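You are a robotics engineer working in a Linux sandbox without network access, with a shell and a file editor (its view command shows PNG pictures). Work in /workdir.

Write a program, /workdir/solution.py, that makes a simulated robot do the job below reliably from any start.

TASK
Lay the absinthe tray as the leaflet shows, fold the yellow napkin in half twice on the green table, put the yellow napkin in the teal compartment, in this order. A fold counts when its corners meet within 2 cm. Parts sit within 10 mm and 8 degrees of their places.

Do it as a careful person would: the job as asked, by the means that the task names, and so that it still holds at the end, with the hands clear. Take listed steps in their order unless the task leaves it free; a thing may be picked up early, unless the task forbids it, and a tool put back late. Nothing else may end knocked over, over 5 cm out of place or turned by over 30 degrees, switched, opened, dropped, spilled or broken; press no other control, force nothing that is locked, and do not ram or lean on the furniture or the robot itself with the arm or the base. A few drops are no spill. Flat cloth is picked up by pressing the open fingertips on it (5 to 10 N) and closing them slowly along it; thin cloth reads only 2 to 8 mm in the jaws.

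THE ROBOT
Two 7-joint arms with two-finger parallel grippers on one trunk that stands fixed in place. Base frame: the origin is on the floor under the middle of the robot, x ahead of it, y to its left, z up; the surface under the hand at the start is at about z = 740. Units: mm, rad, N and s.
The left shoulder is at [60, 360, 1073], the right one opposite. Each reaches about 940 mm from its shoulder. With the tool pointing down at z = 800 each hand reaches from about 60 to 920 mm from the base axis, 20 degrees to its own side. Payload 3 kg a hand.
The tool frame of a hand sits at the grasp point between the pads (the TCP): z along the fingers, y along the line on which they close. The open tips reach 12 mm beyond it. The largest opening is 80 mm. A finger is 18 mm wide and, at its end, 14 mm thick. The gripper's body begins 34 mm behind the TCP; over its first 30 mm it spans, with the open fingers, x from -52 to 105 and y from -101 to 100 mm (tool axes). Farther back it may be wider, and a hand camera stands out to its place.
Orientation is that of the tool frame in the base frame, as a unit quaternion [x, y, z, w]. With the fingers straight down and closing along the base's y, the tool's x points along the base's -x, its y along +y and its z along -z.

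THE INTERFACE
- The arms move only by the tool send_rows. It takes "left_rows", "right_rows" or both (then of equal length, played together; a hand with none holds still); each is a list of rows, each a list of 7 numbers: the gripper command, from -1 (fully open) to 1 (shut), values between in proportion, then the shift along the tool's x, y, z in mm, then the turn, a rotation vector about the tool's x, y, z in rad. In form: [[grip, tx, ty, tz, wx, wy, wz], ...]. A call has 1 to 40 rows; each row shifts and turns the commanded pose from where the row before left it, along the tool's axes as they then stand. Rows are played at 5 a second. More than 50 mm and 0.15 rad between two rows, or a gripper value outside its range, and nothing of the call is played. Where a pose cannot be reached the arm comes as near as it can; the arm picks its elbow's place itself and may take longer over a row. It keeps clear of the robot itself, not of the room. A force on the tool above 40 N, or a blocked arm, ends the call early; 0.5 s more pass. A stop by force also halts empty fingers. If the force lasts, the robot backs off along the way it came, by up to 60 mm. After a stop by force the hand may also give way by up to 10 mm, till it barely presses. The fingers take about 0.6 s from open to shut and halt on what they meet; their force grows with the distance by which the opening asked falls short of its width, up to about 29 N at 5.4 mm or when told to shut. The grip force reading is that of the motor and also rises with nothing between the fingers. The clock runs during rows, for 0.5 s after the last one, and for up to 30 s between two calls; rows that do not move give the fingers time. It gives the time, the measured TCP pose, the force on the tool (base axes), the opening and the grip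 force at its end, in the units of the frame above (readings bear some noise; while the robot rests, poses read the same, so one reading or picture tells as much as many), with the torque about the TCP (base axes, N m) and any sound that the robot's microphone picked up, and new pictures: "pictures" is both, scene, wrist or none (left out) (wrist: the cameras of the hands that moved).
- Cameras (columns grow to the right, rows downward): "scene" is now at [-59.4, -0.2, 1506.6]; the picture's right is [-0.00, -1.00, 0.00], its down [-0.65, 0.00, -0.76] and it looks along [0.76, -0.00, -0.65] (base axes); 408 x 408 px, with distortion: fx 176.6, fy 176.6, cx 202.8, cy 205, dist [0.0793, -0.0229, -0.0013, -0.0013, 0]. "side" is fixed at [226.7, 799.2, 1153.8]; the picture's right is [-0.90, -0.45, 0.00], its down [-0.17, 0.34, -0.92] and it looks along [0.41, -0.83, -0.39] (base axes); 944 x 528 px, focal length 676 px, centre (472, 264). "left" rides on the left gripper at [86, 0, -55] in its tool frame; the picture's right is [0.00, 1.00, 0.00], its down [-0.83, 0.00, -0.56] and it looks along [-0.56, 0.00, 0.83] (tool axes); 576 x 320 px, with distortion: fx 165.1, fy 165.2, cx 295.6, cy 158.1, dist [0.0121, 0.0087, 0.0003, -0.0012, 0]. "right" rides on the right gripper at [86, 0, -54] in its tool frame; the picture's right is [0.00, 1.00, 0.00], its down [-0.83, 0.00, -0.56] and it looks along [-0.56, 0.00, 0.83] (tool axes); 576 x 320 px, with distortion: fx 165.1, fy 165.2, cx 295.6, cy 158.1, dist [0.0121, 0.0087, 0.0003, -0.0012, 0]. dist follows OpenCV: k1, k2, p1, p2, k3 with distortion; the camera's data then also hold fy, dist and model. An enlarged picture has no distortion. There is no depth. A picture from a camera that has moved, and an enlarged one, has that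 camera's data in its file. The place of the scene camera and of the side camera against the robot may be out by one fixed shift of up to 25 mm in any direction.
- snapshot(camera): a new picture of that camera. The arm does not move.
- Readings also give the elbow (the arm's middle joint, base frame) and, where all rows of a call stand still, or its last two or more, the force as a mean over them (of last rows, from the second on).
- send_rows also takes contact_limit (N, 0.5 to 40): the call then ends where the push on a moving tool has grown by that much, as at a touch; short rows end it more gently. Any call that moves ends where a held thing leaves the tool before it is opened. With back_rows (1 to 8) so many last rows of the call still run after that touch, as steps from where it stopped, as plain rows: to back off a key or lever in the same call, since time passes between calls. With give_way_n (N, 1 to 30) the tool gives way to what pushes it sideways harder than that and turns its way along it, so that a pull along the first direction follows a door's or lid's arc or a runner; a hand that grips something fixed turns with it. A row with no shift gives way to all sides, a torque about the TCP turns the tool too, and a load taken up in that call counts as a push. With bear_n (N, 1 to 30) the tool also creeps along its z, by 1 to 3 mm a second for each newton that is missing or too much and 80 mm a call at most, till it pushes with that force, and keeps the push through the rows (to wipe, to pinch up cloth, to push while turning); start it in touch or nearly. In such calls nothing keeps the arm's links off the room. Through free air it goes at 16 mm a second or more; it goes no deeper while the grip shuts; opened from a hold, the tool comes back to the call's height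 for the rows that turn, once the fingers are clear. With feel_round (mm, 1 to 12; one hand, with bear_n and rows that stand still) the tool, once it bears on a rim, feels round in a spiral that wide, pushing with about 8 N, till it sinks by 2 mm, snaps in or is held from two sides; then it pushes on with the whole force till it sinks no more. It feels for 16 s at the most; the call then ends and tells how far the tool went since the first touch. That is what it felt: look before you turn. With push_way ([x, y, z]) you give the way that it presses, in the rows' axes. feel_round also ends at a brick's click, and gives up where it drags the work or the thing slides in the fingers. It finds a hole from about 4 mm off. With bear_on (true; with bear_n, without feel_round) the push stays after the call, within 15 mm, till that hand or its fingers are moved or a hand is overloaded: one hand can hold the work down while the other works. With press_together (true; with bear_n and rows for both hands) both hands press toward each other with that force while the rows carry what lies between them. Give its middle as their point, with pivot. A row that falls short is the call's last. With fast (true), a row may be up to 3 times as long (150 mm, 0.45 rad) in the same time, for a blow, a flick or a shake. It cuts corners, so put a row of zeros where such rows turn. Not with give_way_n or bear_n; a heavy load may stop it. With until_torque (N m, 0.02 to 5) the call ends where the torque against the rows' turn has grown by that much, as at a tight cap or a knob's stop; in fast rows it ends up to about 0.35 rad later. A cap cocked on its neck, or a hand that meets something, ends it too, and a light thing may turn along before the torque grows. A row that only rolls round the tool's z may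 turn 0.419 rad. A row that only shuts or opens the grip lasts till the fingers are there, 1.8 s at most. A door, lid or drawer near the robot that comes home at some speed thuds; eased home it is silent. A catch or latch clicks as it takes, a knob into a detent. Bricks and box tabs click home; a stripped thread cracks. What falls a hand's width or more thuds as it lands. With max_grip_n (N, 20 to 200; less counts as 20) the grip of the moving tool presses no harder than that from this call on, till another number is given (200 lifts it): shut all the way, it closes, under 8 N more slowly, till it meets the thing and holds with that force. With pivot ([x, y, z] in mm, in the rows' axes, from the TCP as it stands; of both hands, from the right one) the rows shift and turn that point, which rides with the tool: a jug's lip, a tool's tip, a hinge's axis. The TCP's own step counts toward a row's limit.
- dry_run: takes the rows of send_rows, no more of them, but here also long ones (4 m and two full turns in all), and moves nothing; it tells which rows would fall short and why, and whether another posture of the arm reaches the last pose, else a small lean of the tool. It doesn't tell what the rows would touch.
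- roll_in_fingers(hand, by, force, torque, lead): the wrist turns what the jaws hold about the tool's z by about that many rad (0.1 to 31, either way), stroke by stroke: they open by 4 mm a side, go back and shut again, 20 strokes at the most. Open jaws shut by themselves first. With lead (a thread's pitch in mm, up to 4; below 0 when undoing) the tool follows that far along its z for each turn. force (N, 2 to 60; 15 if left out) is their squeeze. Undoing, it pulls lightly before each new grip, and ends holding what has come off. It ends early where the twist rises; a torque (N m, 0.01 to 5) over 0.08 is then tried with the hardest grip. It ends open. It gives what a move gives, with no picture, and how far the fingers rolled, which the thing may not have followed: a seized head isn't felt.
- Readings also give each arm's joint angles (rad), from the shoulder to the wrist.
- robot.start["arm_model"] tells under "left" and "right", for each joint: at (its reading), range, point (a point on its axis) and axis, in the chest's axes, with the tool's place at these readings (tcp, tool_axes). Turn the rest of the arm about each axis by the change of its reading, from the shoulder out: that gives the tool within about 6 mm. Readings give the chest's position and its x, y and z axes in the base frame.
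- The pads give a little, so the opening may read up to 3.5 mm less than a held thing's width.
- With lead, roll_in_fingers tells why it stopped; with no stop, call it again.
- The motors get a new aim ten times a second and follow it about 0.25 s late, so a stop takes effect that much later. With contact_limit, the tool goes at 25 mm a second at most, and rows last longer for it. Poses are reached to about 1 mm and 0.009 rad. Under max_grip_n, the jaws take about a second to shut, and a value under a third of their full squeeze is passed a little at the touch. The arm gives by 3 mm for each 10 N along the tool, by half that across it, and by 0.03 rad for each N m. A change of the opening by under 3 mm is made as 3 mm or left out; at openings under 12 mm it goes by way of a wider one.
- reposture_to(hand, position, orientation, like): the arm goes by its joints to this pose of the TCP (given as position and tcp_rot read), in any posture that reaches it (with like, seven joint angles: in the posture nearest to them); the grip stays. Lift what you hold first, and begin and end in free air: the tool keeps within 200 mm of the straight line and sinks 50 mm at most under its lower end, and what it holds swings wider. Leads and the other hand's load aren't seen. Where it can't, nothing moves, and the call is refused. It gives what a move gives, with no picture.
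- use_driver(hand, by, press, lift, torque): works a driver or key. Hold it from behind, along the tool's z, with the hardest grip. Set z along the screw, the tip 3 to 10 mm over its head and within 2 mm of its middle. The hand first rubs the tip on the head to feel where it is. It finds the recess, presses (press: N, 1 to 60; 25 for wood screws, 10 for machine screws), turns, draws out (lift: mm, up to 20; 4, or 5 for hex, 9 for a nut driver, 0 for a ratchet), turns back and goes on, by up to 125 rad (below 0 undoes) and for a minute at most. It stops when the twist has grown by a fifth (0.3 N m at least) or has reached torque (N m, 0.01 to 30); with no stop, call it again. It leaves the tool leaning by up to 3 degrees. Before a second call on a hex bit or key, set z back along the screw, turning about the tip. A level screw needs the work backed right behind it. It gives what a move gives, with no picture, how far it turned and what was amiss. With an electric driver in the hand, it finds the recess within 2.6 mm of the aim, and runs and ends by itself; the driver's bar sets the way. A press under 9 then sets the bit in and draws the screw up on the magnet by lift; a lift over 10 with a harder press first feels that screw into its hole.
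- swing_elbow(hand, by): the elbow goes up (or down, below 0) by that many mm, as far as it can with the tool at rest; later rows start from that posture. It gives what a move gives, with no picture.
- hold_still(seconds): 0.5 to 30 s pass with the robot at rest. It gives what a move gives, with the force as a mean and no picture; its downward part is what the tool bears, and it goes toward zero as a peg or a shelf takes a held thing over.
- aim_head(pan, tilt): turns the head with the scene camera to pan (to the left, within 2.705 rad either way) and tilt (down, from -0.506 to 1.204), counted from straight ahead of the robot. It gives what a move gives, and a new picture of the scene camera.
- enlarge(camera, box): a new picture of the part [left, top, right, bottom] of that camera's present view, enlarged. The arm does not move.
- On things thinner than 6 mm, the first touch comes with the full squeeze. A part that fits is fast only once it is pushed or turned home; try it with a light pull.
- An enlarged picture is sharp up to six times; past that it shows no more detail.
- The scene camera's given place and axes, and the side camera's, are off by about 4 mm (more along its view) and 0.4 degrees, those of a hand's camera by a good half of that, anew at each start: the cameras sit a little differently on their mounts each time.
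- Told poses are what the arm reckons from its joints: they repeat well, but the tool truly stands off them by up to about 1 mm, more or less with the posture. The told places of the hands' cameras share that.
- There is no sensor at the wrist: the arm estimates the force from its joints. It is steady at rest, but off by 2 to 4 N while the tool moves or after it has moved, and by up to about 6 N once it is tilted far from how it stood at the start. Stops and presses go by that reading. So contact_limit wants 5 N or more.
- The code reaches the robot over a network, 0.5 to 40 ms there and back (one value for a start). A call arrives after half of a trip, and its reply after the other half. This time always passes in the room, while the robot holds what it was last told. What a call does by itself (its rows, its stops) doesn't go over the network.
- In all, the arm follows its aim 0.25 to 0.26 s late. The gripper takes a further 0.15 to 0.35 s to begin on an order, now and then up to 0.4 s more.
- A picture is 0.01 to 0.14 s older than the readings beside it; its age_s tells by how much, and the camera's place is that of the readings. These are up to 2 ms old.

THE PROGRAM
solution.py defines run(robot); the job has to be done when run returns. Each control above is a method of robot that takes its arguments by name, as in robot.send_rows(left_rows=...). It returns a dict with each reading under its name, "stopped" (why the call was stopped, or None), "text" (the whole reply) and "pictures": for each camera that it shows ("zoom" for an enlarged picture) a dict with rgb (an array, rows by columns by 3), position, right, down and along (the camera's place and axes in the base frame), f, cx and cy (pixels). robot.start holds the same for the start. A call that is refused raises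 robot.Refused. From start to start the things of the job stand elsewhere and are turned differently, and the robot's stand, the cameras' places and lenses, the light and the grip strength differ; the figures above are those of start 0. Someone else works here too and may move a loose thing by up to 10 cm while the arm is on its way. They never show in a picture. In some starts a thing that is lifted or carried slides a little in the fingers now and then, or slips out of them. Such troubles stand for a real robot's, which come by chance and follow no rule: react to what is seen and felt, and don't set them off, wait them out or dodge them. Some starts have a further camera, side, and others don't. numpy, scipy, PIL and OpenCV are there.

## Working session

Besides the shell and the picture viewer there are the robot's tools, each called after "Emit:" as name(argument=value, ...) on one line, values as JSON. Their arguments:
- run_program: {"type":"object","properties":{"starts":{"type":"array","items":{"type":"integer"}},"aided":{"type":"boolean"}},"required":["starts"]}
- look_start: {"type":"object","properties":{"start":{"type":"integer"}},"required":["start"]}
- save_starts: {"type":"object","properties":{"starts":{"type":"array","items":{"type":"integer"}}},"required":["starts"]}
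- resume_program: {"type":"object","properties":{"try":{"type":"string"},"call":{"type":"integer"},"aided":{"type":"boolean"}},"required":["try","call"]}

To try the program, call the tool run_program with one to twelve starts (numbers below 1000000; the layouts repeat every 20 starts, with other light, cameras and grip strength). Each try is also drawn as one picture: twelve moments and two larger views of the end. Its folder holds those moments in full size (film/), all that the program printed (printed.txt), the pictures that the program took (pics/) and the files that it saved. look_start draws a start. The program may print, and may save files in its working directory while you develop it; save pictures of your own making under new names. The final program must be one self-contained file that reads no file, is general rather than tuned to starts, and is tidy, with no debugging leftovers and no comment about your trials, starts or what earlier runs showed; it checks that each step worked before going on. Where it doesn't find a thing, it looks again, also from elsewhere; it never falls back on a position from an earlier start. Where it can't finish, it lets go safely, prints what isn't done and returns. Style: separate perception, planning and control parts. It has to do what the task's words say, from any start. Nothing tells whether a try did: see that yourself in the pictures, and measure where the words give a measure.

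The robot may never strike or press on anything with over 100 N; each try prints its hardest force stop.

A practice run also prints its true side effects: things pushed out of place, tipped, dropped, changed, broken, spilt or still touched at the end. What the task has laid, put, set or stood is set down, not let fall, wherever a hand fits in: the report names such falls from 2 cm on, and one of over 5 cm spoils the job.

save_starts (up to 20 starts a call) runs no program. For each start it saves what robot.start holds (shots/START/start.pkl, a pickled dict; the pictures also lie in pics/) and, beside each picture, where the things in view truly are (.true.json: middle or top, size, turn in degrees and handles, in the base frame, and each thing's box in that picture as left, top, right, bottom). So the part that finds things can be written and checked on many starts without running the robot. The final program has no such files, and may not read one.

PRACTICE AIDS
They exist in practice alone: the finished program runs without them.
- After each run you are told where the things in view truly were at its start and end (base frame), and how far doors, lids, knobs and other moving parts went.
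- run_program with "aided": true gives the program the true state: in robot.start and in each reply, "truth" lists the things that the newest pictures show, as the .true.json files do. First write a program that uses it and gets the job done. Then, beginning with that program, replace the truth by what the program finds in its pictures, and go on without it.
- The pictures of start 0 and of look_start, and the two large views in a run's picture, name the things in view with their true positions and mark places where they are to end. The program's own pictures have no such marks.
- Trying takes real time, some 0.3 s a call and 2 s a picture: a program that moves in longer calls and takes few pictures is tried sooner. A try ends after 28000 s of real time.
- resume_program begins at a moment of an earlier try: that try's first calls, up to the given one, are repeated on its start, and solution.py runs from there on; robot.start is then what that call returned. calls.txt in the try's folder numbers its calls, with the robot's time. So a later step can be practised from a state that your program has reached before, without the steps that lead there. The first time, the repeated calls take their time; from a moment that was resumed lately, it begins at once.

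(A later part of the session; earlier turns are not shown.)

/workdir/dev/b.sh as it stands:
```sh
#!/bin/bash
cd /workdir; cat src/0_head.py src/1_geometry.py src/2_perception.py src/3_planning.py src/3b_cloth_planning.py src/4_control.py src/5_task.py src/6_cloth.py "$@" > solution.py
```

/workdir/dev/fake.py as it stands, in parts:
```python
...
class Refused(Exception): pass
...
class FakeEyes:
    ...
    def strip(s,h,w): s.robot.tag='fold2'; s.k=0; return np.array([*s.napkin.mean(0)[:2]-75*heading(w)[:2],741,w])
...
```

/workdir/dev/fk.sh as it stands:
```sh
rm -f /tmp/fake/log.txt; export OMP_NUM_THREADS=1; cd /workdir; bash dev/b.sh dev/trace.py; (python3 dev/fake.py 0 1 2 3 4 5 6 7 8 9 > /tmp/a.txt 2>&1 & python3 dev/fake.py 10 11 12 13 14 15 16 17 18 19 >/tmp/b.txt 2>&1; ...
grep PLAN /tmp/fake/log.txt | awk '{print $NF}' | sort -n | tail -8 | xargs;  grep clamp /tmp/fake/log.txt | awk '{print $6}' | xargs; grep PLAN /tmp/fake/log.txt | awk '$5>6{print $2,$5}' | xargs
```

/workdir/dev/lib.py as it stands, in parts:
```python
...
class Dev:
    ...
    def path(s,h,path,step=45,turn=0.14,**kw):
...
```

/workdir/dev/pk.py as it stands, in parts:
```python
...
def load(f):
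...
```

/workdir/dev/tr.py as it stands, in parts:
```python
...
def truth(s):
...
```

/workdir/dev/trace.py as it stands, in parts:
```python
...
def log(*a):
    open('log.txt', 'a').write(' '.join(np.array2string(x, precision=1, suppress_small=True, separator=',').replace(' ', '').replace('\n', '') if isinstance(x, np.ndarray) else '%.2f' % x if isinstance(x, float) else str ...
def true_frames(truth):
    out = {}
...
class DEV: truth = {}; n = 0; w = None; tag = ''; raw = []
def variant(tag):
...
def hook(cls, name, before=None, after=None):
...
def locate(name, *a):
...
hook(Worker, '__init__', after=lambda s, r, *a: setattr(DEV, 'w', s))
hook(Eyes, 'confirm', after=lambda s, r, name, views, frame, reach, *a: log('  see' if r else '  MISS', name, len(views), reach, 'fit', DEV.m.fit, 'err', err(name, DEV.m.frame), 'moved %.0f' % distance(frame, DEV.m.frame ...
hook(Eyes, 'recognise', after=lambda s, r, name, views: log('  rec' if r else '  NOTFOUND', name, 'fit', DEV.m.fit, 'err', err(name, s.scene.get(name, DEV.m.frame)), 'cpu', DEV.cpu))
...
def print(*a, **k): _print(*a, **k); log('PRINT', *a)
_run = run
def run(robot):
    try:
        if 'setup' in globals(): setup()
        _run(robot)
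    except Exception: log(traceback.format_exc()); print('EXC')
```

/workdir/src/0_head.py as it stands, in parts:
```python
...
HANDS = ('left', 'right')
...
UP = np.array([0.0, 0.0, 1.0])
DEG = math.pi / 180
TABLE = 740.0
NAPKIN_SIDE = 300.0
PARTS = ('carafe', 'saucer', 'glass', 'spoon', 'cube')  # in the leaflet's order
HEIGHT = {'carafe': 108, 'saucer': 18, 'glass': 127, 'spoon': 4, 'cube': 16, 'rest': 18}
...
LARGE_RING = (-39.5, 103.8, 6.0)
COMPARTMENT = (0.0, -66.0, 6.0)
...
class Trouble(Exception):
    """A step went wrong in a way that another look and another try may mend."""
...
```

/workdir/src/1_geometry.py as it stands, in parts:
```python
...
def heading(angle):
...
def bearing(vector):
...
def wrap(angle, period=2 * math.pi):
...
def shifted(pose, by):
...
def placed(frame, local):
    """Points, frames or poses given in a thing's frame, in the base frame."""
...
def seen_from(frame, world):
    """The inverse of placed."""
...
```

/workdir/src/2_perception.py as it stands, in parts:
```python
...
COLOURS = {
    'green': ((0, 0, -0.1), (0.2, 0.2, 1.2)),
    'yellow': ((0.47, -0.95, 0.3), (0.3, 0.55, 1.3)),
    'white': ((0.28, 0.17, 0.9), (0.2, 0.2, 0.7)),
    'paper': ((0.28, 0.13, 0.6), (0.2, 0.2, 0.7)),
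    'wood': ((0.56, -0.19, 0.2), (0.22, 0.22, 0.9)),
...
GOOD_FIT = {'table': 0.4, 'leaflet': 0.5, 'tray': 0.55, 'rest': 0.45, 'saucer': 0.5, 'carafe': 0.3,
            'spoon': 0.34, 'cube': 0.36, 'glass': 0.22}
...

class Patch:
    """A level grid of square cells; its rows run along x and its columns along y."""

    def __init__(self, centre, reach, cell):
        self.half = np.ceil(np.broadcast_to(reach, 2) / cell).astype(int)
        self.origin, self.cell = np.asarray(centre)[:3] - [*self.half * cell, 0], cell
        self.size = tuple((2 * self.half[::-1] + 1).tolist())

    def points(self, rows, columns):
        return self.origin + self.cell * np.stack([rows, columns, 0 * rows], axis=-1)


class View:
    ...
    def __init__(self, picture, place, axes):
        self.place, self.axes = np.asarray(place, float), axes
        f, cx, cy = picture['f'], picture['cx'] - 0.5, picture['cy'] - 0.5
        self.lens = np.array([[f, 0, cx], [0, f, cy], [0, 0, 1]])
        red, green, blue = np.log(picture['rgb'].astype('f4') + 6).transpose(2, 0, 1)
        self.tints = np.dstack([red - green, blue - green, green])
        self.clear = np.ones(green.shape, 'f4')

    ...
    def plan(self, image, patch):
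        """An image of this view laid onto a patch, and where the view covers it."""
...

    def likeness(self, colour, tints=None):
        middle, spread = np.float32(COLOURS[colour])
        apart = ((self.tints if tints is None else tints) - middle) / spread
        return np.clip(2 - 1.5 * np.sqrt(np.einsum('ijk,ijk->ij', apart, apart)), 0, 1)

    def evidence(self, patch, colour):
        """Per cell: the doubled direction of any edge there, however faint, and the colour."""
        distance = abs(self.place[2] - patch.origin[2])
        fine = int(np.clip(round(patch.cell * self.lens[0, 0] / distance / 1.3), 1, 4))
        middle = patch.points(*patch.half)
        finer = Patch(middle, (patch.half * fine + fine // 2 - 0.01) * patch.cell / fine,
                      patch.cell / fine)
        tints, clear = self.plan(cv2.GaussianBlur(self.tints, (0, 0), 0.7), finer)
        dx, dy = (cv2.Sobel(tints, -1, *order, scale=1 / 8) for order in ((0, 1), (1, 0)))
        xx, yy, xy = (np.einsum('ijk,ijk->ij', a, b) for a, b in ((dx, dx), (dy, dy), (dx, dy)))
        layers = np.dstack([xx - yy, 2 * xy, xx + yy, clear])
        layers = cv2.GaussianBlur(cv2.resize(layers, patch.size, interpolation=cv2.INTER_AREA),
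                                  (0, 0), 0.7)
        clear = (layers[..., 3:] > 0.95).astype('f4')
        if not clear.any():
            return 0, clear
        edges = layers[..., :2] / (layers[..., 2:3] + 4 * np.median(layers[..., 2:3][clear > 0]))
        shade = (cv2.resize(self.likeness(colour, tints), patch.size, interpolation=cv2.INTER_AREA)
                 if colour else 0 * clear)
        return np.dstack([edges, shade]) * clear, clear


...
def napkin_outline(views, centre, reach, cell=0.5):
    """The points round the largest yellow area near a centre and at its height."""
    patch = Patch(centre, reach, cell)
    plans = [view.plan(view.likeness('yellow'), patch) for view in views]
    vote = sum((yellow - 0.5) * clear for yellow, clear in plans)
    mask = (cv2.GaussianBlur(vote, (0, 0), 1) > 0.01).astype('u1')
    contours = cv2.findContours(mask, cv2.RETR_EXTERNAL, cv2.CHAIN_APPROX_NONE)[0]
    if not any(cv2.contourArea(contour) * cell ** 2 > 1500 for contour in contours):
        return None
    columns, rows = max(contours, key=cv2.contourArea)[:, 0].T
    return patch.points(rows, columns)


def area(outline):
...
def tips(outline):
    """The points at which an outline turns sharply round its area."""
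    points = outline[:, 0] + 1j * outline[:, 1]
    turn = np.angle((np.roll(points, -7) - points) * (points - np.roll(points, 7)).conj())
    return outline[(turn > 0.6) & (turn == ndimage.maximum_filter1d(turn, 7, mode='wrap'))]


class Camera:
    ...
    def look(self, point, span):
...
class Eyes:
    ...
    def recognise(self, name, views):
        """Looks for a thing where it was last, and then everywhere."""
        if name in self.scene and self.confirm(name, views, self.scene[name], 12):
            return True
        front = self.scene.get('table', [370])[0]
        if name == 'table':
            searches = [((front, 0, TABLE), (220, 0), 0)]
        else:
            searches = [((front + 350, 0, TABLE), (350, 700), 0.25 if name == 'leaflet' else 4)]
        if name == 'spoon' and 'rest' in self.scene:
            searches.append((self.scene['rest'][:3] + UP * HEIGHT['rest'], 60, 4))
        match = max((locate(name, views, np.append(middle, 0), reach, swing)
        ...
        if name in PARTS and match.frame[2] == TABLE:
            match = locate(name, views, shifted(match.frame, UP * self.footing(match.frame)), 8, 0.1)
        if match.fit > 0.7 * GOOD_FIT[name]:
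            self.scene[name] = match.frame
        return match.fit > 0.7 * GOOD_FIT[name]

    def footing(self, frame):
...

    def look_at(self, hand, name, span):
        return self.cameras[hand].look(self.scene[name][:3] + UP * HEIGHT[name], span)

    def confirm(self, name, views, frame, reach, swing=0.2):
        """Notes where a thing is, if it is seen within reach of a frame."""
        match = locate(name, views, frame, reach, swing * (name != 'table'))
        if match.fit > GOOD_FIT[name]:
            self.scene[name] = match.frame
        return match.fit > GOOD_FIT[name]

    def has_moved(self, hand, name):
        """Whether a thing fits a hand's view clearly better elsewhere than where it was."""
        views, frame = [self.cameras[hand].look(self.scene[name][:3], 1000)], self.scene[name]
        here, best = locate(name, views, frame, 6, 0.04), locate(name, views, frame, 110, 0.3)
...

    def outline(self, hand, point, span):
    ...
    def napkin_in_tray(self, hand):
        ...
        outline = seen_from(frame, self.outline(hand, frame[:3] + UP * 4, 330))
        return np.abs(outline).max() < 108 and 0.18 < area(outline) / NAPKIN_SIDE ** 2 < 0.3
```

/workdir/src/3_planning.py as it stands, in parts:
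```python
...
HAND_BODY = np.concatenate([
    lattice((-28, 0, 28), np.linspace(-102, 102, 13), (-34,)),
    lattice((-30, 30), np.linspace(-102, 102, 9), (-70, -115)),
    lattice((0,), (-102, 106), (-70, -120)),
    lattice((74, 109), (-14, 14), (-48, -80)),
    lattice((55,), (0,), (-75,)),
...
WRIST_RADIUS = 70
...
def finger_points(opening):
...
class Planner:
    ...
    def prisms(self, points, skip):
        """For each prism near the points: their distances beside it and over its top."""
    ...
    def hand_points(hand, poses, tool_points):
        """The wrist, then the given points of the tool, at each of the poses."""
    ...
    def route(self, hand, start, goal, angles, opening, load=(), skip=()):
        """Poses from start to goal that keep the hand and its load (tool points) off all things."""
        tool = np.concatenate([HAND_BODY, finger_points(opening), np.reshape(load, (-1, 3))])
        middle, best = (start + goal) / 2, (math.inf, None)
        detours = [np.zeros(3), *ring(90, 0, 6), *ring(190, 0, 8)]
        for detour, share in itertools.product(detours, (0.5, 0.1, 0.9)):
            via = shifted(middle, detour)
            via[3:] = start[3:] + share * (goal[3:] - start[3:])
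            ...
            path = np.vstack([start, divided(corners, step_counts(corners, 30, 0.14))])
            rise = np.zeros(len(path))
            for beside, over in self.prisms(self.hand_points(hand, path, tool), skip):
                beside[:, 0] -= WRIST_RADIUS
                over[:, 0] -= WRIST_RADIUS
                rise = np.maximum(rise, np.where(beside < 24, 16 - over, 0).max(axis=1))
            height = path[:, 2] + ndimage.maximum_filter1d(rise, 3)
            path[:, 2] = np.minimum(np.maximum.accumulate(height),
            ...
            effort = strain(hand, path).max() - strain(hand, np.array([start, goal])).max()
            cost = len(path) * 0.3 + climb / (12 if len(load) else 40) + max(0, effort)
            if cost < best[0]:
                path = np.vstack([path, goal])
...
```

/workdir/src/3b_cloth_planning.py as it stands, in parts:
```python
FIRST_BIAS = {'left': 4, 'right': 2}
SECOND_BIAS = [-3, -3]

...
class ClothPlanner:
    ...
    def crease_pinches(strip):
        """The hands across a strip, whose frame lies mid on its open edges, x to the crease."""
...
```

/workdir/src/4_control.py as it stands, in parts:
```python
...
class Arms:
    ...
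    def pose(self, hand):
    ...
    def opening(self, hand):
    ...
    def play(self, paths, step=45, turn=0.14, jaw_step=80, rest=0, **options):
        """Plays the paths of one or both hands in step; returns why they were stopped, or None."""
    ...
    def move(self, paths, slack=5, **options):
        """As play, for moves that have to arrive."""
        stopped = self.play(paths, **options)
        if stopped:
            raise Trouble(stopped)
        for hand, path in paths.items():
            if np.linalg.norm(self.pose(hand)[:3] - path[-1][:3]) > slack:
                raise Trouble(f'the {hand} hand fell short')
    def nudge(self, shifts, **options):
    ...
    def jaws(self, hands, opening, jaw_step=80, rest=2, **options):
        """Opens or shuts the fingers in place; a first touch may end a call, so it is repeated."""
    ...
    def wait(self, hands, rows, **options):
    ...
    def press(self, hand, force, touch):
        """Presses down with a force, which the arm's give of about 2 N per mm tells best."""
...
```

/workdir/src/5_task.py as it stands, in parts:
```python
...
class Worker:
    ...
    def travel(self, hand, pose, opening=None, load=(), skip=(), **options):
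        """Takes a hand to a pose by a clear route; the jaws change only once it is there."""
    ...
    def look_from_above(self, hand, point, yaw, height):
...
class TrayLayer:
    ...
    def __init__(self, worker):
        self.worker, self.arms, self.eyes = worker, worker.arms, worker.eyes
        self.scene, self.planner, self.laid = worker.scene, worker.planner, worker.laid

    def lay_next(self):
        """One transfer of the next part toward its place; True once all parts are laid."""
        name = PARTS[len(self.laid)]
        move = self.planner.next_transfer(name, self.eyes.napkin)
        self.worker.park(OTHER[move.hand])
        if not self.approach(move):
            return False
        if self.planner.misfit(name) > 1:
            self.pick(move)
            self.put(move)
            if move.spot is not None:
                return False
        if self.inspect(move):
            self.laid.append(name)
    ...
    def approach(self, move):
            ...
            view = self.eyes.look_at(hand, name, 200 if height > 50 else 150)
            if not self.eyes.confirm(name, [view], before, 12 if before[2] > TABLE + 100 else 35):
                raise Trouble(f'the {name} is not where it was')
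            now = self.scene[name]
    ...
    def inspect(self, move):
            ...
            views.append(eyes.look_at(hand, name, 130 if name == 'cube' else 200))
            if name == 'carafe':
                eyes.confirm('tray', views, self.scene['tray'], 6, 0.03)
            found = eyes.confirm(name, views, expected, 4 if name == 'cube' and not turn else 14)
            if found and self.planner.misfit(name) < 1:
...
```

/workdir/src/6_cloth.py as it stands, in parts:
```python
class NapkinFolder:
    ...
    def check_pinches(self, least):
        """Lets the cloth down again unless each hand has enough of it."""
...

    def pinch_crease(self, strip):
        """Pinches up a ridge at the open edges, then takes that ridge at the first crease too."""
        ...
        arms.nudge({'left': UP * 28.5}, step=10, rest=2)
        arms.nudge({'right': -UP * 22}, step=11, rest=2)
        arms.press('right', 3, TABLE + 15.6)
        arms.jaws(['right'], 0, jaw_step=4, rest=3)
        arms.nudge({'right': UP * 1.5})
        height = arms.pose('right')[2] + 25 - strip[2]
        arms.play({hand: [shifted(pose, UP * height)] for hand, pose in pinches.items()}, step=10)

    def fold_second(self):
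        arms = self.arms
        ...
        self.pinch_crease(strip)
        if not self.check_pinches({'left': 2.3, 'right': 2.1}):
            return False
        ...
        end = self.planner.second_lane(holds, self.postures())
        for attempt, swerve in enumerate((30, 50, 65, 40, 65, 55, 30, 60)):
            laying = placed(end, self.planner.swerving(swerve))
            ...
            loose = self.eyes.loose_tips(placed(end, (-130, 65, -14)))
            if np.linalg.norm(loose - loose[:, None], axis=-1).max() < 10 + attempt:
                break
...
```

```bash
cd /workdir; python3 - <<'EOF'
import re
def sub(f,a,b,n=1):
    s=open(f).read(); assert s.count(a)>=1,(f,a); open(f,'w').write(s.replace(a,b) if n==0 else s.replace(a,b,n))
P='src/2_perception.py'
sub(P,"'yellow': ((0.47, -0.95, 0.3), (0.3, 0.55, 1.3))","'yellow': ((0.45, -0.88, 0.35), (0.3, 0.55, 1.3))")
sub(P,"""    def likeness(self, colour, tints=None):
        middle, spread = np.float32(COLOURS[colour])
        apart = ((self.tints if tints is None else tints) - middle) / spread
        return np.clip(2 - 1.5 * np.sqrt(np.einsum('ijk,ijk->ij', apart, apart)), 0, 1)

""","")
sub(P,"class Patch:",'''def likeness(colour, tints):
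    middle, spread = np.float32(COLOURS[colour])
    apart = (tints - middle) / spread
    return np.clip(2 - 1.5 * np.sqrt(np.einsum('ijk,ijk->ij', apart, apart)), 0, 1)


class Patch:''')
sub(P,"self.likeness(colour, tints)","likeness(colour, tints)")
sub(P,"        self.tints = np.dstack([red - green, blue - green, green])","        self.tints = cv2.GaussianBlur(np.dstack([red - green, blue - green, green]), (0, 0), 0.7)")
sub(P,"self.plan(cv2.GaussianBlur(self.tints, (0, 0), 0.7), finer)","self.plan(self.tints, finer)")
sub(P,"view.plan(view.likeness('yellow'), patch)","view.plan(likeness('yellow', view.tints), patch)")
sub(P,"cv2.GaussianBlur(vote, (0, 0), 1) > 0.01","cv2.GaussianBlur(vote, (0, 0), 1.3) > 0.01")
sub(P,"""(np.roll(points, -7) - points) * (points - np.roll(points, 7)).conj())
    return outline[(turn > 0.6) & (turn == ndimage.maximum_filter1d(turn, 7, mode='wrap'))]""","""(np.roll(points, -9) - points) * (points - np.roll(points, 9)).conj())
    return outline[(turn > 0.52) & (turn == ndimage.maximum_filter1d(turn, 9, mode='wrap'))]""")
sub(P,"""        if name in self.scene and self.confirm(name, views, self.scene[name], 12):
            return True
""","""        known = self.scene.get(name)
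        if known is not None and self.confirm(name, views, known, 12):
            if np.all(np.abs(self.scene[name] - known) < (5, 5, 1, 2 * DEG)):
                self.scene[name] = known  # it may have been measured from nearer by
            return True
""")
sub(P,"""    def confirm(self, name, views, frame, reach, swing=0.2):
        \"\"\"Notes where a thing is, if it is seen within reach of a frame.\"\"\"
        match = locate(name, views, frame, reach, swing * (name != 'table'))
        if match.fit > GOOD_FIT[name]:
            self.scene[name] = match.frame
        return match.fit > GOOD_FIT[name]
""","""    def accept(self, name, match, lenient):
        good = match.fit > GOOD_FIT[name] * (0.7 if lenient else 1)
        if good:
            self.scene[name] = match.frame
        return good

    def confirm(self, name, views, frame, reach, swing=0.2, lenient=False):
        \"\"\"Notes where a thing is, if it is seen within reach of a frame.\"\"\"
        match = locate(name, views, frame, reach, swing * (name != 'table'))
        return self.accept(name, match, lenient)
""")
sub(P,"""        if match.fit > 0.7 * GOOD_FIT[name]:
            self.scene[name] = match.frame
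        return match.fit > 0.7 * GOOD_FIT[name]
""","""        return self.accept(name, match, lenient=True)
""")
sub(P,"return np.abs(outline).max() < 108 and 0.18 < area(outline) / NAPKIN_SIDE ** 2 < 0.3","within = np.abs(outline[:, :2]).max(axis=1) < 104\n        return within.mean() > 0.85 and 0.18 < area(outline) / NAPKIN_SIDE ** 2 < 0.3")

L='src/3_planning.py'
sub(L,"""        \"\"\"Poses from start to goal that keep the hand and its load (tool points) off all things.\"\"\"
        tool = np.concatenate([HAND_BODY, finger_points(opening), np.reshape(load, (-1, 3))])
""","""        \"\"\"Poses from start to goal that keep the hand and its load (tool points) off all things.

        The load stays low, and over the bare table where it can.
        \"\"\"
        tool = np.concatenate([HAND_BODY, finger_points(opening), np.reshape(load, (-1, 3))])
""")
sub(L,"""            rise = np.zeros(len(path))
            for beside, over in self.prisms(self.hand_points(hand, path, tool), skip):
                beside[:, 0] -= WRIST_RADIUS
                over[:, 0] -= WRIST_RADIUS
                rise = np.maximum(rise, np.where(beside < 24, 16 - over, 0).max(axis=1))
""","""            rise, exposed = np.zeros(len(path)), np.zeros(len(path), bool)
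            for beside, over in self.prisms(self.hand_points(hand, path, tool), skip):
                beside[:, 0] -= WRIST_RADIUS
                over[:, 0] -= WRIST_RADIUS
                rise = np.maximum(rise, np.where(beside < 24, 16 - over, 0).max(axis=1))
            if len(load):
                for beside, _ in self.prisms(self.hand_points(hand, path, load), (*skip, 'table')):
                    exposed |= beside[:, 1:].min(axis=1) < 12
""")
sub(L,"""            cost = len(path) * 0.3 + climb / (12 if len(load) else 40) + max(0, effort)
""","""            effort = max(0, effort) + 0.7 * max(0, exposed.sum() - 4)
            cost = len(path) * 0.3 + climb / (12 if len(load) else 40) + effort
""")

C='src/4_control.py'
sub(C,"""        if stopped:
            raise Trouble(stopped)
""","""        if stopped:
            self.wait(paths, 5)  # fingers that have lost their hold shut meanwhile
            raise Trouble(stopped)
""")

T='src/5_task.py'
sub(T,"""        self.scene, self.planner, self.laid = worker.scene, worker.planner, worker.laid

""","""        self.scene, self.planner, self.laid = worker.scene, worker.planner, worker.laid
        self.measured_tray, self.missed = None, set()

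    def measure_tray(self):
        \"\"\"Takes a close look at the rings, unless the tray is still where that last showed it.\"\"\"
        if self.laid[1:] or np.array_equal(self.scene['tray'], self.measured_tray):
            return
        rings = placed(self.scene['tray'], (-15, *LARGE_RING[1:]))
        self.worker.look_from_above('right', rings, 0, 230)
        view = self.eyes.cameras['right'].look(rings, 300)
        if not self.eyes.confirm('tray', [view], self.scene['tray'], 10, 0.05, lenient=True):
            raise Trouble('the tray is not where it was')
        self.measured_tray = self.scene['tray']

""")
sub(T,"""        name = PARTS[len(self.laid)]
""","""        name = PARTS[len(self.laid)]
        self.measure_tray()
""")
sub(T,"""            if not self.eyes.confirm(name, [view], before, 12 if before[2] > TABLE + 100 else 35):
                raise Trouble""","""            reach = 12 if before[2] > TABLE + 100 else 35
            if not self.eyes.confirm(name, [view], before, reach, lenient=name in self.missed):
                self.missed.add(name)
                raise Trouble""")
sub(T,"""            if name == 'carafe':
                eyes.confirm('tray', views, self.scene['tray'], 6, 0.03)
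""","")

K='src/6_cloth.py'
sub(K,"""        arms.nudge({'right': -UP * 22}, step=11, rest=2)
        arms.press('right', 3, TABLE + 15.6)
        arms.jaws(['right'], 0, jaw_step=4, rest=3)
        arms.nudge({'right': UP * 1.5})
""","""        for force in (3, 5, 7):
            arms.move({'right': [np.append(shifted(pinches['right'], UP * 19), 46)]}, step=11, rest=2)
            arms.press('right', force, TABLE + 15.6)
            arms.jaws(['right'], 0, jaw_step=4, rest=3)
            arms.nudge({'right': UP * force / 2}, rest=2)
            if arms.opening('right') > FOUR_LAYERS:
                break
""")
sub(K,"self.check_pinches({'left': 2.3, 'right': 2.1})","self.check_pinches({'left': 2.1, 'right': 1.0})")
sub(K,"enumerate((30, 50, 65, 40, 65, 55, 30, 60))","enumerate(SWERVES)")
sub(K,"max() < 10 + attempt:","max() < 13 + attempt / 2:")
sub('src/3b_cloth_planning.py',"SECOND_BIAS = [-3, -3]","SECOND_BIAS = [-6, -6]\nFOUR_LAYERS = 2.1\nSWERVES = [30, 42, 54, 36, 62, 48, 30, 56]")

D='dev/trace.py'
sub(D,"name, views, frame, reach, *a: log(","name, views, frame, reach, *a, **k: log(")
sub(D,"_run = run\n",'''hook(Arms, 'press', before=lambda s, hand, force, touch: log('NAP press', hand, force, 'open', s.opening('left'), s.opening('right')))
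def hang(tag, s):
    DEV.tag = 'hang'; s.eyes.head.look(s.arms.pose('right')[:3] - UP * 80, 300); p = s.arms.pose('right')
    if 'napkin_c' in DEV.truth: log('NAP', tag, 'centre in hand', seen_from(p[:4], DEV.truth['napkin_c']), 'corners', seen_from(p[:4], DEV.truth['napkin'].mean(0)), 'lean', p[4:] / DEG)
def _wait(s, r, hands, rows, **k):
    if list(hands) == ['right'] and s.opening('right') < 12 and 'cube' in DEV.w.laid + DEV.skip: hang('hanging', DEV.w); hang('hanging', DEV.w)
DEV.skip = []
hook(Arms, 'wait', after=_wait)
def _clamped(s, r, *a):
    if r and 'napkin' in DEV.truth: log('NAP diagonal %.1f' % (bearing(DEV.truth['napkin_c'] - DEV.truth['napkin'].mean(0)) / DEG), 'off %.1f' % (DEV.truth['napkin'].mean(0)[1] - s.arms.pose('right')[1]))
hook(NapkinFolder, 'clamp', after=_clamped)
def _laid(s, r, *a):
    if 'napkin' not in DEV.truth: return
    f = placed(DEV.truth['tray'], (*COMPARTMENT, 0)); c = seen_from(f, DEV.truth['napkin'].mean(0)); f[3] += round((bearing(c) - 45 * DEG) / (90 * DEG)) * 90 * DEG + 45 * DEG
    log('NAP lies centre', seen_from(f, DEV.truth['napkin_c']), 'corners', seen_from(f, DEV.truth['napkin'].mean(0)), 'way %.0f' % (wrap(f[3]) / DEG))
hook(Eyes, 'napkin_in_tray', after=_laid)
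REPLAY = None
class Tape:
    """Records replies; with REPLAY = (folder, n) the first n calls are answered from that folder's tape."""
    def __init__(s, robot):
        s.robot, s.Refused, s.out, s.n = robot, robot.Refused, open('tape.pkl', 'wb'), 0
        s.src = REPLAY and open(REPLAY[0] + '/tape.pkl', 'rb'); s.start = s.keep(s.read() if REPLAY else robot.start)
    def read(s):
        r = pickle.load(s.src)
        if isinstance(r, dict):
            for p in r.get('pictures', {}).values(): p['rgb'] = cv2.imdecode(p['rgb'], 1)
        return r
    def keep(s, r):
        c = r if isinstance(r, str) else {**r, 'pictures': {k: {**p, 'rgb': cv2.imencode('.png', p['rgb'])[1]} for k, p in (r.get('pictures') or {}).items()}}
        pickle.dump(c, s.out); s.out.flush(); return r
    def __getattr__(s, name):
        def call(**kw):
            s.n += 1; DEV.calls = s.n
            if REPLAY and s.n <= REPLAY[1]: r = s.read()
            else:
                try: r = getattr(s.robot, name)(**kw)
                except s.Refused as e: r = str(e)
            if isinstance(s.keep(r), str): raise s.Refused(r)
            return r
        return call
DEV.calls = 0
_run = run
''')
sub(D,"_run(robot)","_run(robot if os.path.isdir('/tmp/fake') and os.getcwd().startswith('/tmp/fake') else Tape(robot))")
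sub(D,"open('log.txt', 'a').write(' '.join(","open('log.txt', 'a').write(' '.join(")
sub(D,"for x in a) + '\\n')","for x in a) + ' #%d\\n' % getattr(DEV, 'calls', 0))")
EOF
cat dev/fake.py; cat dev/fk.sh
```

```text
"""kinematic rehearsal of the whole program with a joint-level arm model"""
import sys,os,pickle,time; sys.path[:0]=['/workdir','/workdir/dev']; os.makedirs('/tmp/fake',exist_ok=True); os.chdir('/tmp/fake')
from solution import *
import solution
from tr import truth
np.set_printoptions(precision=2,suppress=True,linewidth=200)
class Chain:
    def __init__(s,m): s.at=np.array(m['at']); s.P=np.array(m['point'])+[0,0,1073]; s.A=np.array([unit(a) for a in m['axis']]); s.tcp=np.array(m['tcp'])+[0,0,1073]; s.R=np.array(m['tool_axes']).T; s.range=np.array(m['range'])
    def fk(s,q):
        R=np.eye(3); t=np.zeros(3); P=[];A=[]
        for p,a,Ri in zip(s.P,s.A,Rotation.from_rotvec(s.A*(q-s.at)[:,None]).as_matrix()):
            P.append(R@p+t); A.append(R@a); t=t+R@(p-Ri@p); R=R@Ri
        x=R@s.tcp+t; P=np.array(P); A=np.array(A); s.pts=P
        return x,R@s.R,np.vstack([np.cross(A,x-P).T/1000,A.T])
    def step(s,q,X,RR,n=3):
        for i in range(n):
            x,R,J=s.fk(q); e=np.r_[(X-x)/1000,Rotation.from_matrix(RR@R.T).as_rotvec()]
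            d=J.T@np.linalg.solve(J@J.T+1e-4*np.eye(6),e); d*=min(1,.25/max(1e-9,np.abs(d).max())); q=np.clip(q+d,*s.range.T)
        return q
class Refused(Exception): pass
class Fake:
    Refused=Refused
    def __init__(s,k):
        s.start=pickle.load(open(f'/workdir/shots/{k}/start.pkl','rb')); s.T=list(truth(k).values()); s.start['truth']=s.T; s.r=dict(s.start); s.calls=0; s.rows=0; s.rep=0; s.thick=3
        s.C={h:Chain(s.start['arm_model'][h]) for h in HANDS}; s.hist=[]; s.tag=''; s.short=0
    def put(s,h,q):
        x,R,_=s.C[h].fk(q); s.r[h+'_joint angles']=q; s.r[h+'_position']=x; s.r[h+'_tcp_rot']=Rotation.from_matrix(R).as_quat(); s.r[h+'_elbow']=s.C[h].pts[3]; s.hist.append((s.tag,h,q.copy(),x,s.C[h].pts[3].copy()))
    def send_rows(s,**kw):
        s.calls+=1; s.r['text']=''; s.r['stopped']=None
        for h in HANDS:
            X=np.array(s.r[h+'_position']); R=Rotation.from_quat(s.r[h+'_tcp_rot']); q=np.array(s.r[h+'_joint angles'])
            for row in kw.get(h+'_rows',[]):
                assert np.linalg.norm(row[1:4])<=50 and np.linalg.norm(row[4:])<=.15,row
                for k in range(2):
                    q=s.C[h].step(q,X+R.apply(row[1:4])*(k+1)/2,(R*Rotation.from_rotvec(np.array(row[4:])*(k+1)/2)).as_matrix(),2+k)
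                X=X+R.apply(row[1:4]); R=R*Rotation.from_rotvec(row[4:]); s.put(h,q); s.r[h+'_opening']=max(s.thick,40*(1-row[0])); s.rows+=1
                if np.linalg.norm(X-s.r[h+'_position'])>6: s.r['text']='fall short'; s.short+=1; print('   SHORT',s.tag,h,q,X); break
        return dict(s.r)
    def dry_run(s,**kw):
        for h in HANDS:
            X=np.array(s.r[h+'_position']); R=Rotation.from_quat(s.r[h+'_tcp_rot']); q=np.array(s.r[h+'_joint angles'])
            for row in kw.get(h+'_rows',[]):
                for k in range(8): q=s.C[h].step(q,X+R.apply(row[1:4])*(k+1)/8,(R*Rotation.from_rotvec(np.array(row[4:])*(k+1)/8)).as_matrix(),3)
                X=X+R.apply(row[1:4]); R=R*Rotation.from_rotvec(row[4:])
                if np.linalg.norm(X-s.C[h].fk(q)[0])>2: return dict(text='fall short')
        return dict(text='')
    def reposture_to(s,hand,position,orientation,like):
        s.rep+=1; d=np.abs(np.array(like)-s.r[hand+'_joint angles']).max()
        q0=np.array(s.r[hand+'_joint angles']); q1=s.C[hand].step(np.array(like),np.array(position),Rotation.from_quat(orientation).as_matrix(),10); s.dev=max(getattr(s,'dev',0),np.linalg.norm(s.C[hand].fk((q0+q1)/2)[0]-position))
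        if d>1.5: print('   big reposture',s.tag,hand,np.array(s.r[hand+'_joint angles']),np.array(position))
        s.put(hand,s.C[hand].step(np.array(like),np.array(position),Rotation.from_quat(orientation).as_matrix(),30)); return dict(s.r)
class FakeEyes:
    def __init__(s,robot,arms):
        s.robot=robot; s.scene=true_frames(robot.T); s.napkin=s.scene.pop('napkin'); s.scene.pop('napkin_c'); s.arms=arms
        s.scene.setdefault('leaflet',np.array([s.scene['table'][0]+420,0,740,0.])); s.scene.setdefault('rest',placed(s.scene['spoon'],(-19,0,-18,math.pi/2)))
    def confirm(s,n,*a):
        if n in GRIPS: s.robot.thick=9.1 if n=='spoon' else sum(GRIPS[n][2:])/2; s.robot.tag=n
        return True
    def flat_napkin(s,h): s.robot.thick=3; s.robot.tag='fold1'; return s.napkin
    def napkin_sides(s): return s.napkin
    def strip(s,h,w): s.robot.tag='fold2'; s.k=0; return np.array([*s.napkin.mean(0)[:2]-75*heading(w)[:2],741,w])
    def loose_tips(s,P): return np.array([P,P+[0,12.5,0]])
    def folded_napkin(s,h): s.robot.tag='stow'; P=s.napkin.mean(0); return P-[105,0,0],P+[105,0,0]
    def overhang(s,h,P): return P
    def napkin_in_tray(s,h): return True
    def __getattr__(s,n): return lambda *a,**k: None
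solution.Eyes=FakeEyes
_p=Worker.persist
def persist(self,step,tries): _p(self,step,min(tries,14))
Worker.persist=persist
if __name__=='__main__':
  for k in (map(int,sys.argv[1:]) if sys.argv[1:] else range(20)):
    r=Fake(k); t=time.time(); solution._run(r); out={}
    for tag,h,q,x,e in r.hist:
        m=np.minimum(q-r.C[h].range[:,0],r.C[h].range[:,1]-q); m[3]+=.2; j=m.argmin()
        if m[j]<out.get(tag,(9,))[0]: out[tag]=(m[j],h[0]+str(j+1))
    print(k,'calls',r.calls,'rows',r.rows,'rep',r.rep,'dev %.0f'%getattr(r,'dev',0),' '.join('%s:%.2f(%s)'%(t_[:8].replace(' ','_'),*v) for t_,v in out.items() if v[0]<.4),'j1/3/5 max',np.abs([h[2][[0,2,4]] for h in r.hist]).max(0),'%.0fs'%(time.time()-t),flush=True)
    pickle.dump(r.hist,open(f'h{k}.pkl','wb'))
rm -f /tmp/fake/log.txt; export OMP_NUM_THREADS=1; cd /workdir; bash dev/b.sh dev/trace.py; (python3 dev/fake.py 0 1 2 3 4 5 6 7 8 9 > /tmp/a.txt 2>&1 & python3 dev/fake.py 10 11 12 13 14 15 16 17 18 19 >/tmp/b.txt 2>&1; wait); cat /tmp/a.txt /tmp/b.txt | awk '/SHORT/{n++; if(n>2) next} !/SHORT|looking/{n=0} !/looking/{print}' | cut -c1-220
grep PLAN /tmp/fake/log.txt | awk '{print $NF}' | sort -n | tail -8 | xargs;  grep clamp /tmp/fake/log.txt | awk '{print $6}' | xargs; grep PLAN /tmp/fake/log.txt | awk '$5>6{print $2,$5}' | xargs
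```

```bash
cd /workdir; python3 - <<'EOF'
def sub(f,a,b,n=1):
    s=open(f).read(); assert s.count(a)>=1,(f,a); open(f,'w').write(s.replace(a,b) if n==0 else s.replace(a,b,n))
P='src/2_perception.py'
sub(P,"""    def look_at(self, hand, name, span):
        return self.cameras[hand].look(self.scene[name][:3] + UP * HEIGHT[name], span)
""","""    def look(self, hand, point, span):
        return self.cameras[hand].look(point, span)

    def look_at(self, hand, name, span):
        return self.look(hand, self.scene[name][:3] + UP * HEIGHT[name], span)
""")
sub(P,"[self.cameras[hand].look(","[self.look(hand, ",0)
sub('src/5_task.py',"self.eyes.cameras['right'].look(rings, 300)","self.eyes.look('right', rings, 300)")
K='src/6_cloth.py'
s=open(K).read(); a=s.index("    def pinch_crease"); b=s.index("    def fold_second")
s=s[:a]+'''    def pinch_up(self, hand, pose, opening, forces):
        """Pinches the strip, pressing harder each time, till the jaws hold both of its layers."""
        arms = self.arms
        for force in forces:
            arms.move({hand: [np.append(shifted(pose, UP * 19), opening)]}, step=11, rest=2)
            arms.press(hand, force, TABLE + 15.4)
            arms.jaws([hand], 0, jaw_step=4, rest=3)
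            if arms.opening(hand) > FOUR_LAYERS:
                break

    def pinch_crease(self, strip):
        """Pinches up a ridge at the open edges, then takes that ridge at the first crease too."""
        arms, pinches = self.arms, self.planner.crease_pinches(strip)
        across = heading(strip[3])
        self.worker.travel('left', shifted(pinches['left'], UP * 150 - 60 * across), 60)
        self.worker.travel('right', shifted(pinches['right'], UP * 150 + 40 * across), 46)
        for heights in ((60, 82), (24, 41)):
            arms.move({hand: [shifted(pinches[hand], UP * z)] for hand, z in zip(HANDS, heights)},
                      step=30)
        self.pinch_up('left', pinches['left'], 60, (7, 9, 11))
        arms.nudge({'left': UP * 28.5}, step=10, rest=2)
        self.pinch_up('right', pinches['right'], 46, (3, 5, 7))
        arms.nudge({'right': UP * 1.5})
        height = arms.pose('right')[2] + 25 - strip[2]
        arms.play({hand: [shifted(pose, UP * height)] for hand, pose in pinches.items()}, step=10)

'''+s[b:]
s=s.replace("{'left': 2.1, 'right': 1.0}","{'left': 1.0, 'right': 1.0}")
open(K,'w').write(s)
D='dev/trace.py'
sub(D,"if list(hands) == ['right'] and","if DEV.calls and list(hands) == ['right'] and")
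sub(D,"hook(Arms, 'press', before=lambda s, hand, force, touch: log('NAP press', hand, force, 'open', s.opening('left'), s.opening('right')))","hook(Arms, 'press', before=lambda s, hand, force, touch: log('NAP press', hand, force))\nhook(NapkinFolder, 'pinch_up', after=lambda s, r, hand, *a: log('NAP took', hand, s.arms.opening(hand)))\nhook(TrayLayer, 'measure_tray', before=lambda s: setattr(DEV, 'tag', 'rings'))")
sub('dev/fake.py',"def confirm(s,n,*a):","def confirm(s,n,*a,**k):")
sub('dev/fake.py',"P+[0,12.5,0]","P+[0,13.7,0]")
EOF
cat > dev/v1.py <<'EOF'
def setup():
    v = variant('v1a')
    SECOND_BIAS[:] = [(-6, -6), (-9, -9), (-6, -3)][v % 3]; SWERVES[0] = (30, 38)[v // 3 % 2]
    log('VARIANT', SECOND_BIAS, SWERVES[0])
EOF
time bash dev/fk.sh
```

```text
0 calls 155 rows 1808 rep 15 dev 7  j1/3/5 max [1.2  0.72 1.55] 5s
1 calls 169 rows 1904 rep 21 dev 5 fold2:0.37(l6) j1/3/5 max [1.18 1.3  1.68] 8s
2 calls 129 rows 1621 rep 12 dev 7 saucer:0.37(r6) glass:0.38(l7) spoon:0.39(l7) j1/3/5 max [1.76 1.46 1.38] 5s
3 calls 143 rows 1765 rep 23 dev 6 carafe:0.37(r4) saucer:0.29(r6) spoon:0.28(l7) j1/3/5 max [2.02 1.44 1.75] 9s
4 calls 170 rows 1955 rep 9 dev 6 cube:0.37(r2) stow:0.34(r4) j1/3/5 max [1.2  0.64 1.71] 8s
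5 calls 142 rows 1689 rep 13 dev 6  j1/3/5 max [1.24 0.84 1.57] 4s
6 calls 144 rows 1775 rep 17 dev 6 stow:0.25(r2) j1/3/5 max [1.36 1.33 1.45] 9s
7 calls 137 rows 1650 rep 12 dev 8 carafe:0.38(r4) j1/3/5 max [1.27 0.92 1.49] 4s
8 calls 170 rows 1966 rep 15 dev 5  j1/3/5 max [1.13 0.71 1.79] 7s
9 calls 151 rows 1783 rep 10 dev 5  j1/3/5 max [1.04 0.89 1.75] 8s
10 calls 142 rows 1709 rep 24 dev 6 fold1:0.36(r4) fold2:0.34(l4) j1/3/5 max [1.51 0.98 1.86] 5s
11 calls 170 rows 2010 rep 11 dev 6 cube:0.36(r2) j1/3/5 max [1.07 0.59 1.78] 8s
12 calls 128 rows 1610 rep 27 dev 6 carafe:0.33(r4) spoon:0.36(r2) cube:0.39(r4) fold1:0.36(r4) fold2:0.35(l6) stow:0.17(r7) j1/3/5 max [1.22 0.94 1.78] 6s
13 calls 158 rows 1852 rep 21 dev 5 carafe:0.36(r4) saucer:0.23(r6) spoon:0.38(l7) j1/3/5 max [1.88 1.43 1.77] 8s
14 calls 141 rows 1740 rep 18 dev 5 carafe:0.34(r6) saucer:0.39(r7) j1/3/5 max [1.56 1.16 1.71] 5s
15 calls 155 rows 1851 rep 9 dev 5 cube:0.36(r2) j1/3/5 max [1.13 0.62 1.78] 7s
16 calls 127 rows 1515 rep 14 dev 7  j1/3/5 max [1.32 0.83 1.62] 4s
17 calls 148 rows 1741 rep 17 dev 7  j1/3/5 max [1.35 0.85 1.29] 6s
18 calls 155 rows 1824 rep 22 dev 7 spoon:0.39(r4) j1/3/5 max [1.17 0.7  1.74] 7s
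19 calls 149 rows 1754 rep 11 dev 5  j1/3/5 max [1.3  0.79 1.47] 4s
#0 #0 #0 #0 #0 #0 #0 #0
32 32 32 32 32 32 32 32 32 32 32 32 32 32 32 32 32 32 32 32
saucer 6.1 cube 17.7 spoon 9.4 spoon 6.1 carafe 9.7 cube 12.1 cube 10.0 cube 7.8 saucer 6.1 cube 7.9
real	1m5.892s
user	2m5.487s
sys	0m0.169s
```

```bash
cd /workdir; sed -i 's/            arms.move({hand: \[np.append(shifted(pose, UP \* 19), opening)\]}/            arms.play({hand: [np.append(shifted(pose, UP * 19), opening)]}/' src/6_cloth.py; sed -i "s/awk '{print \$NF}'/awk '{print \$(NF-1)}'/" dev/fk.sh; bash dev/b.sh dev/trace.py dev/v1.py
```

```text
(no output)
```

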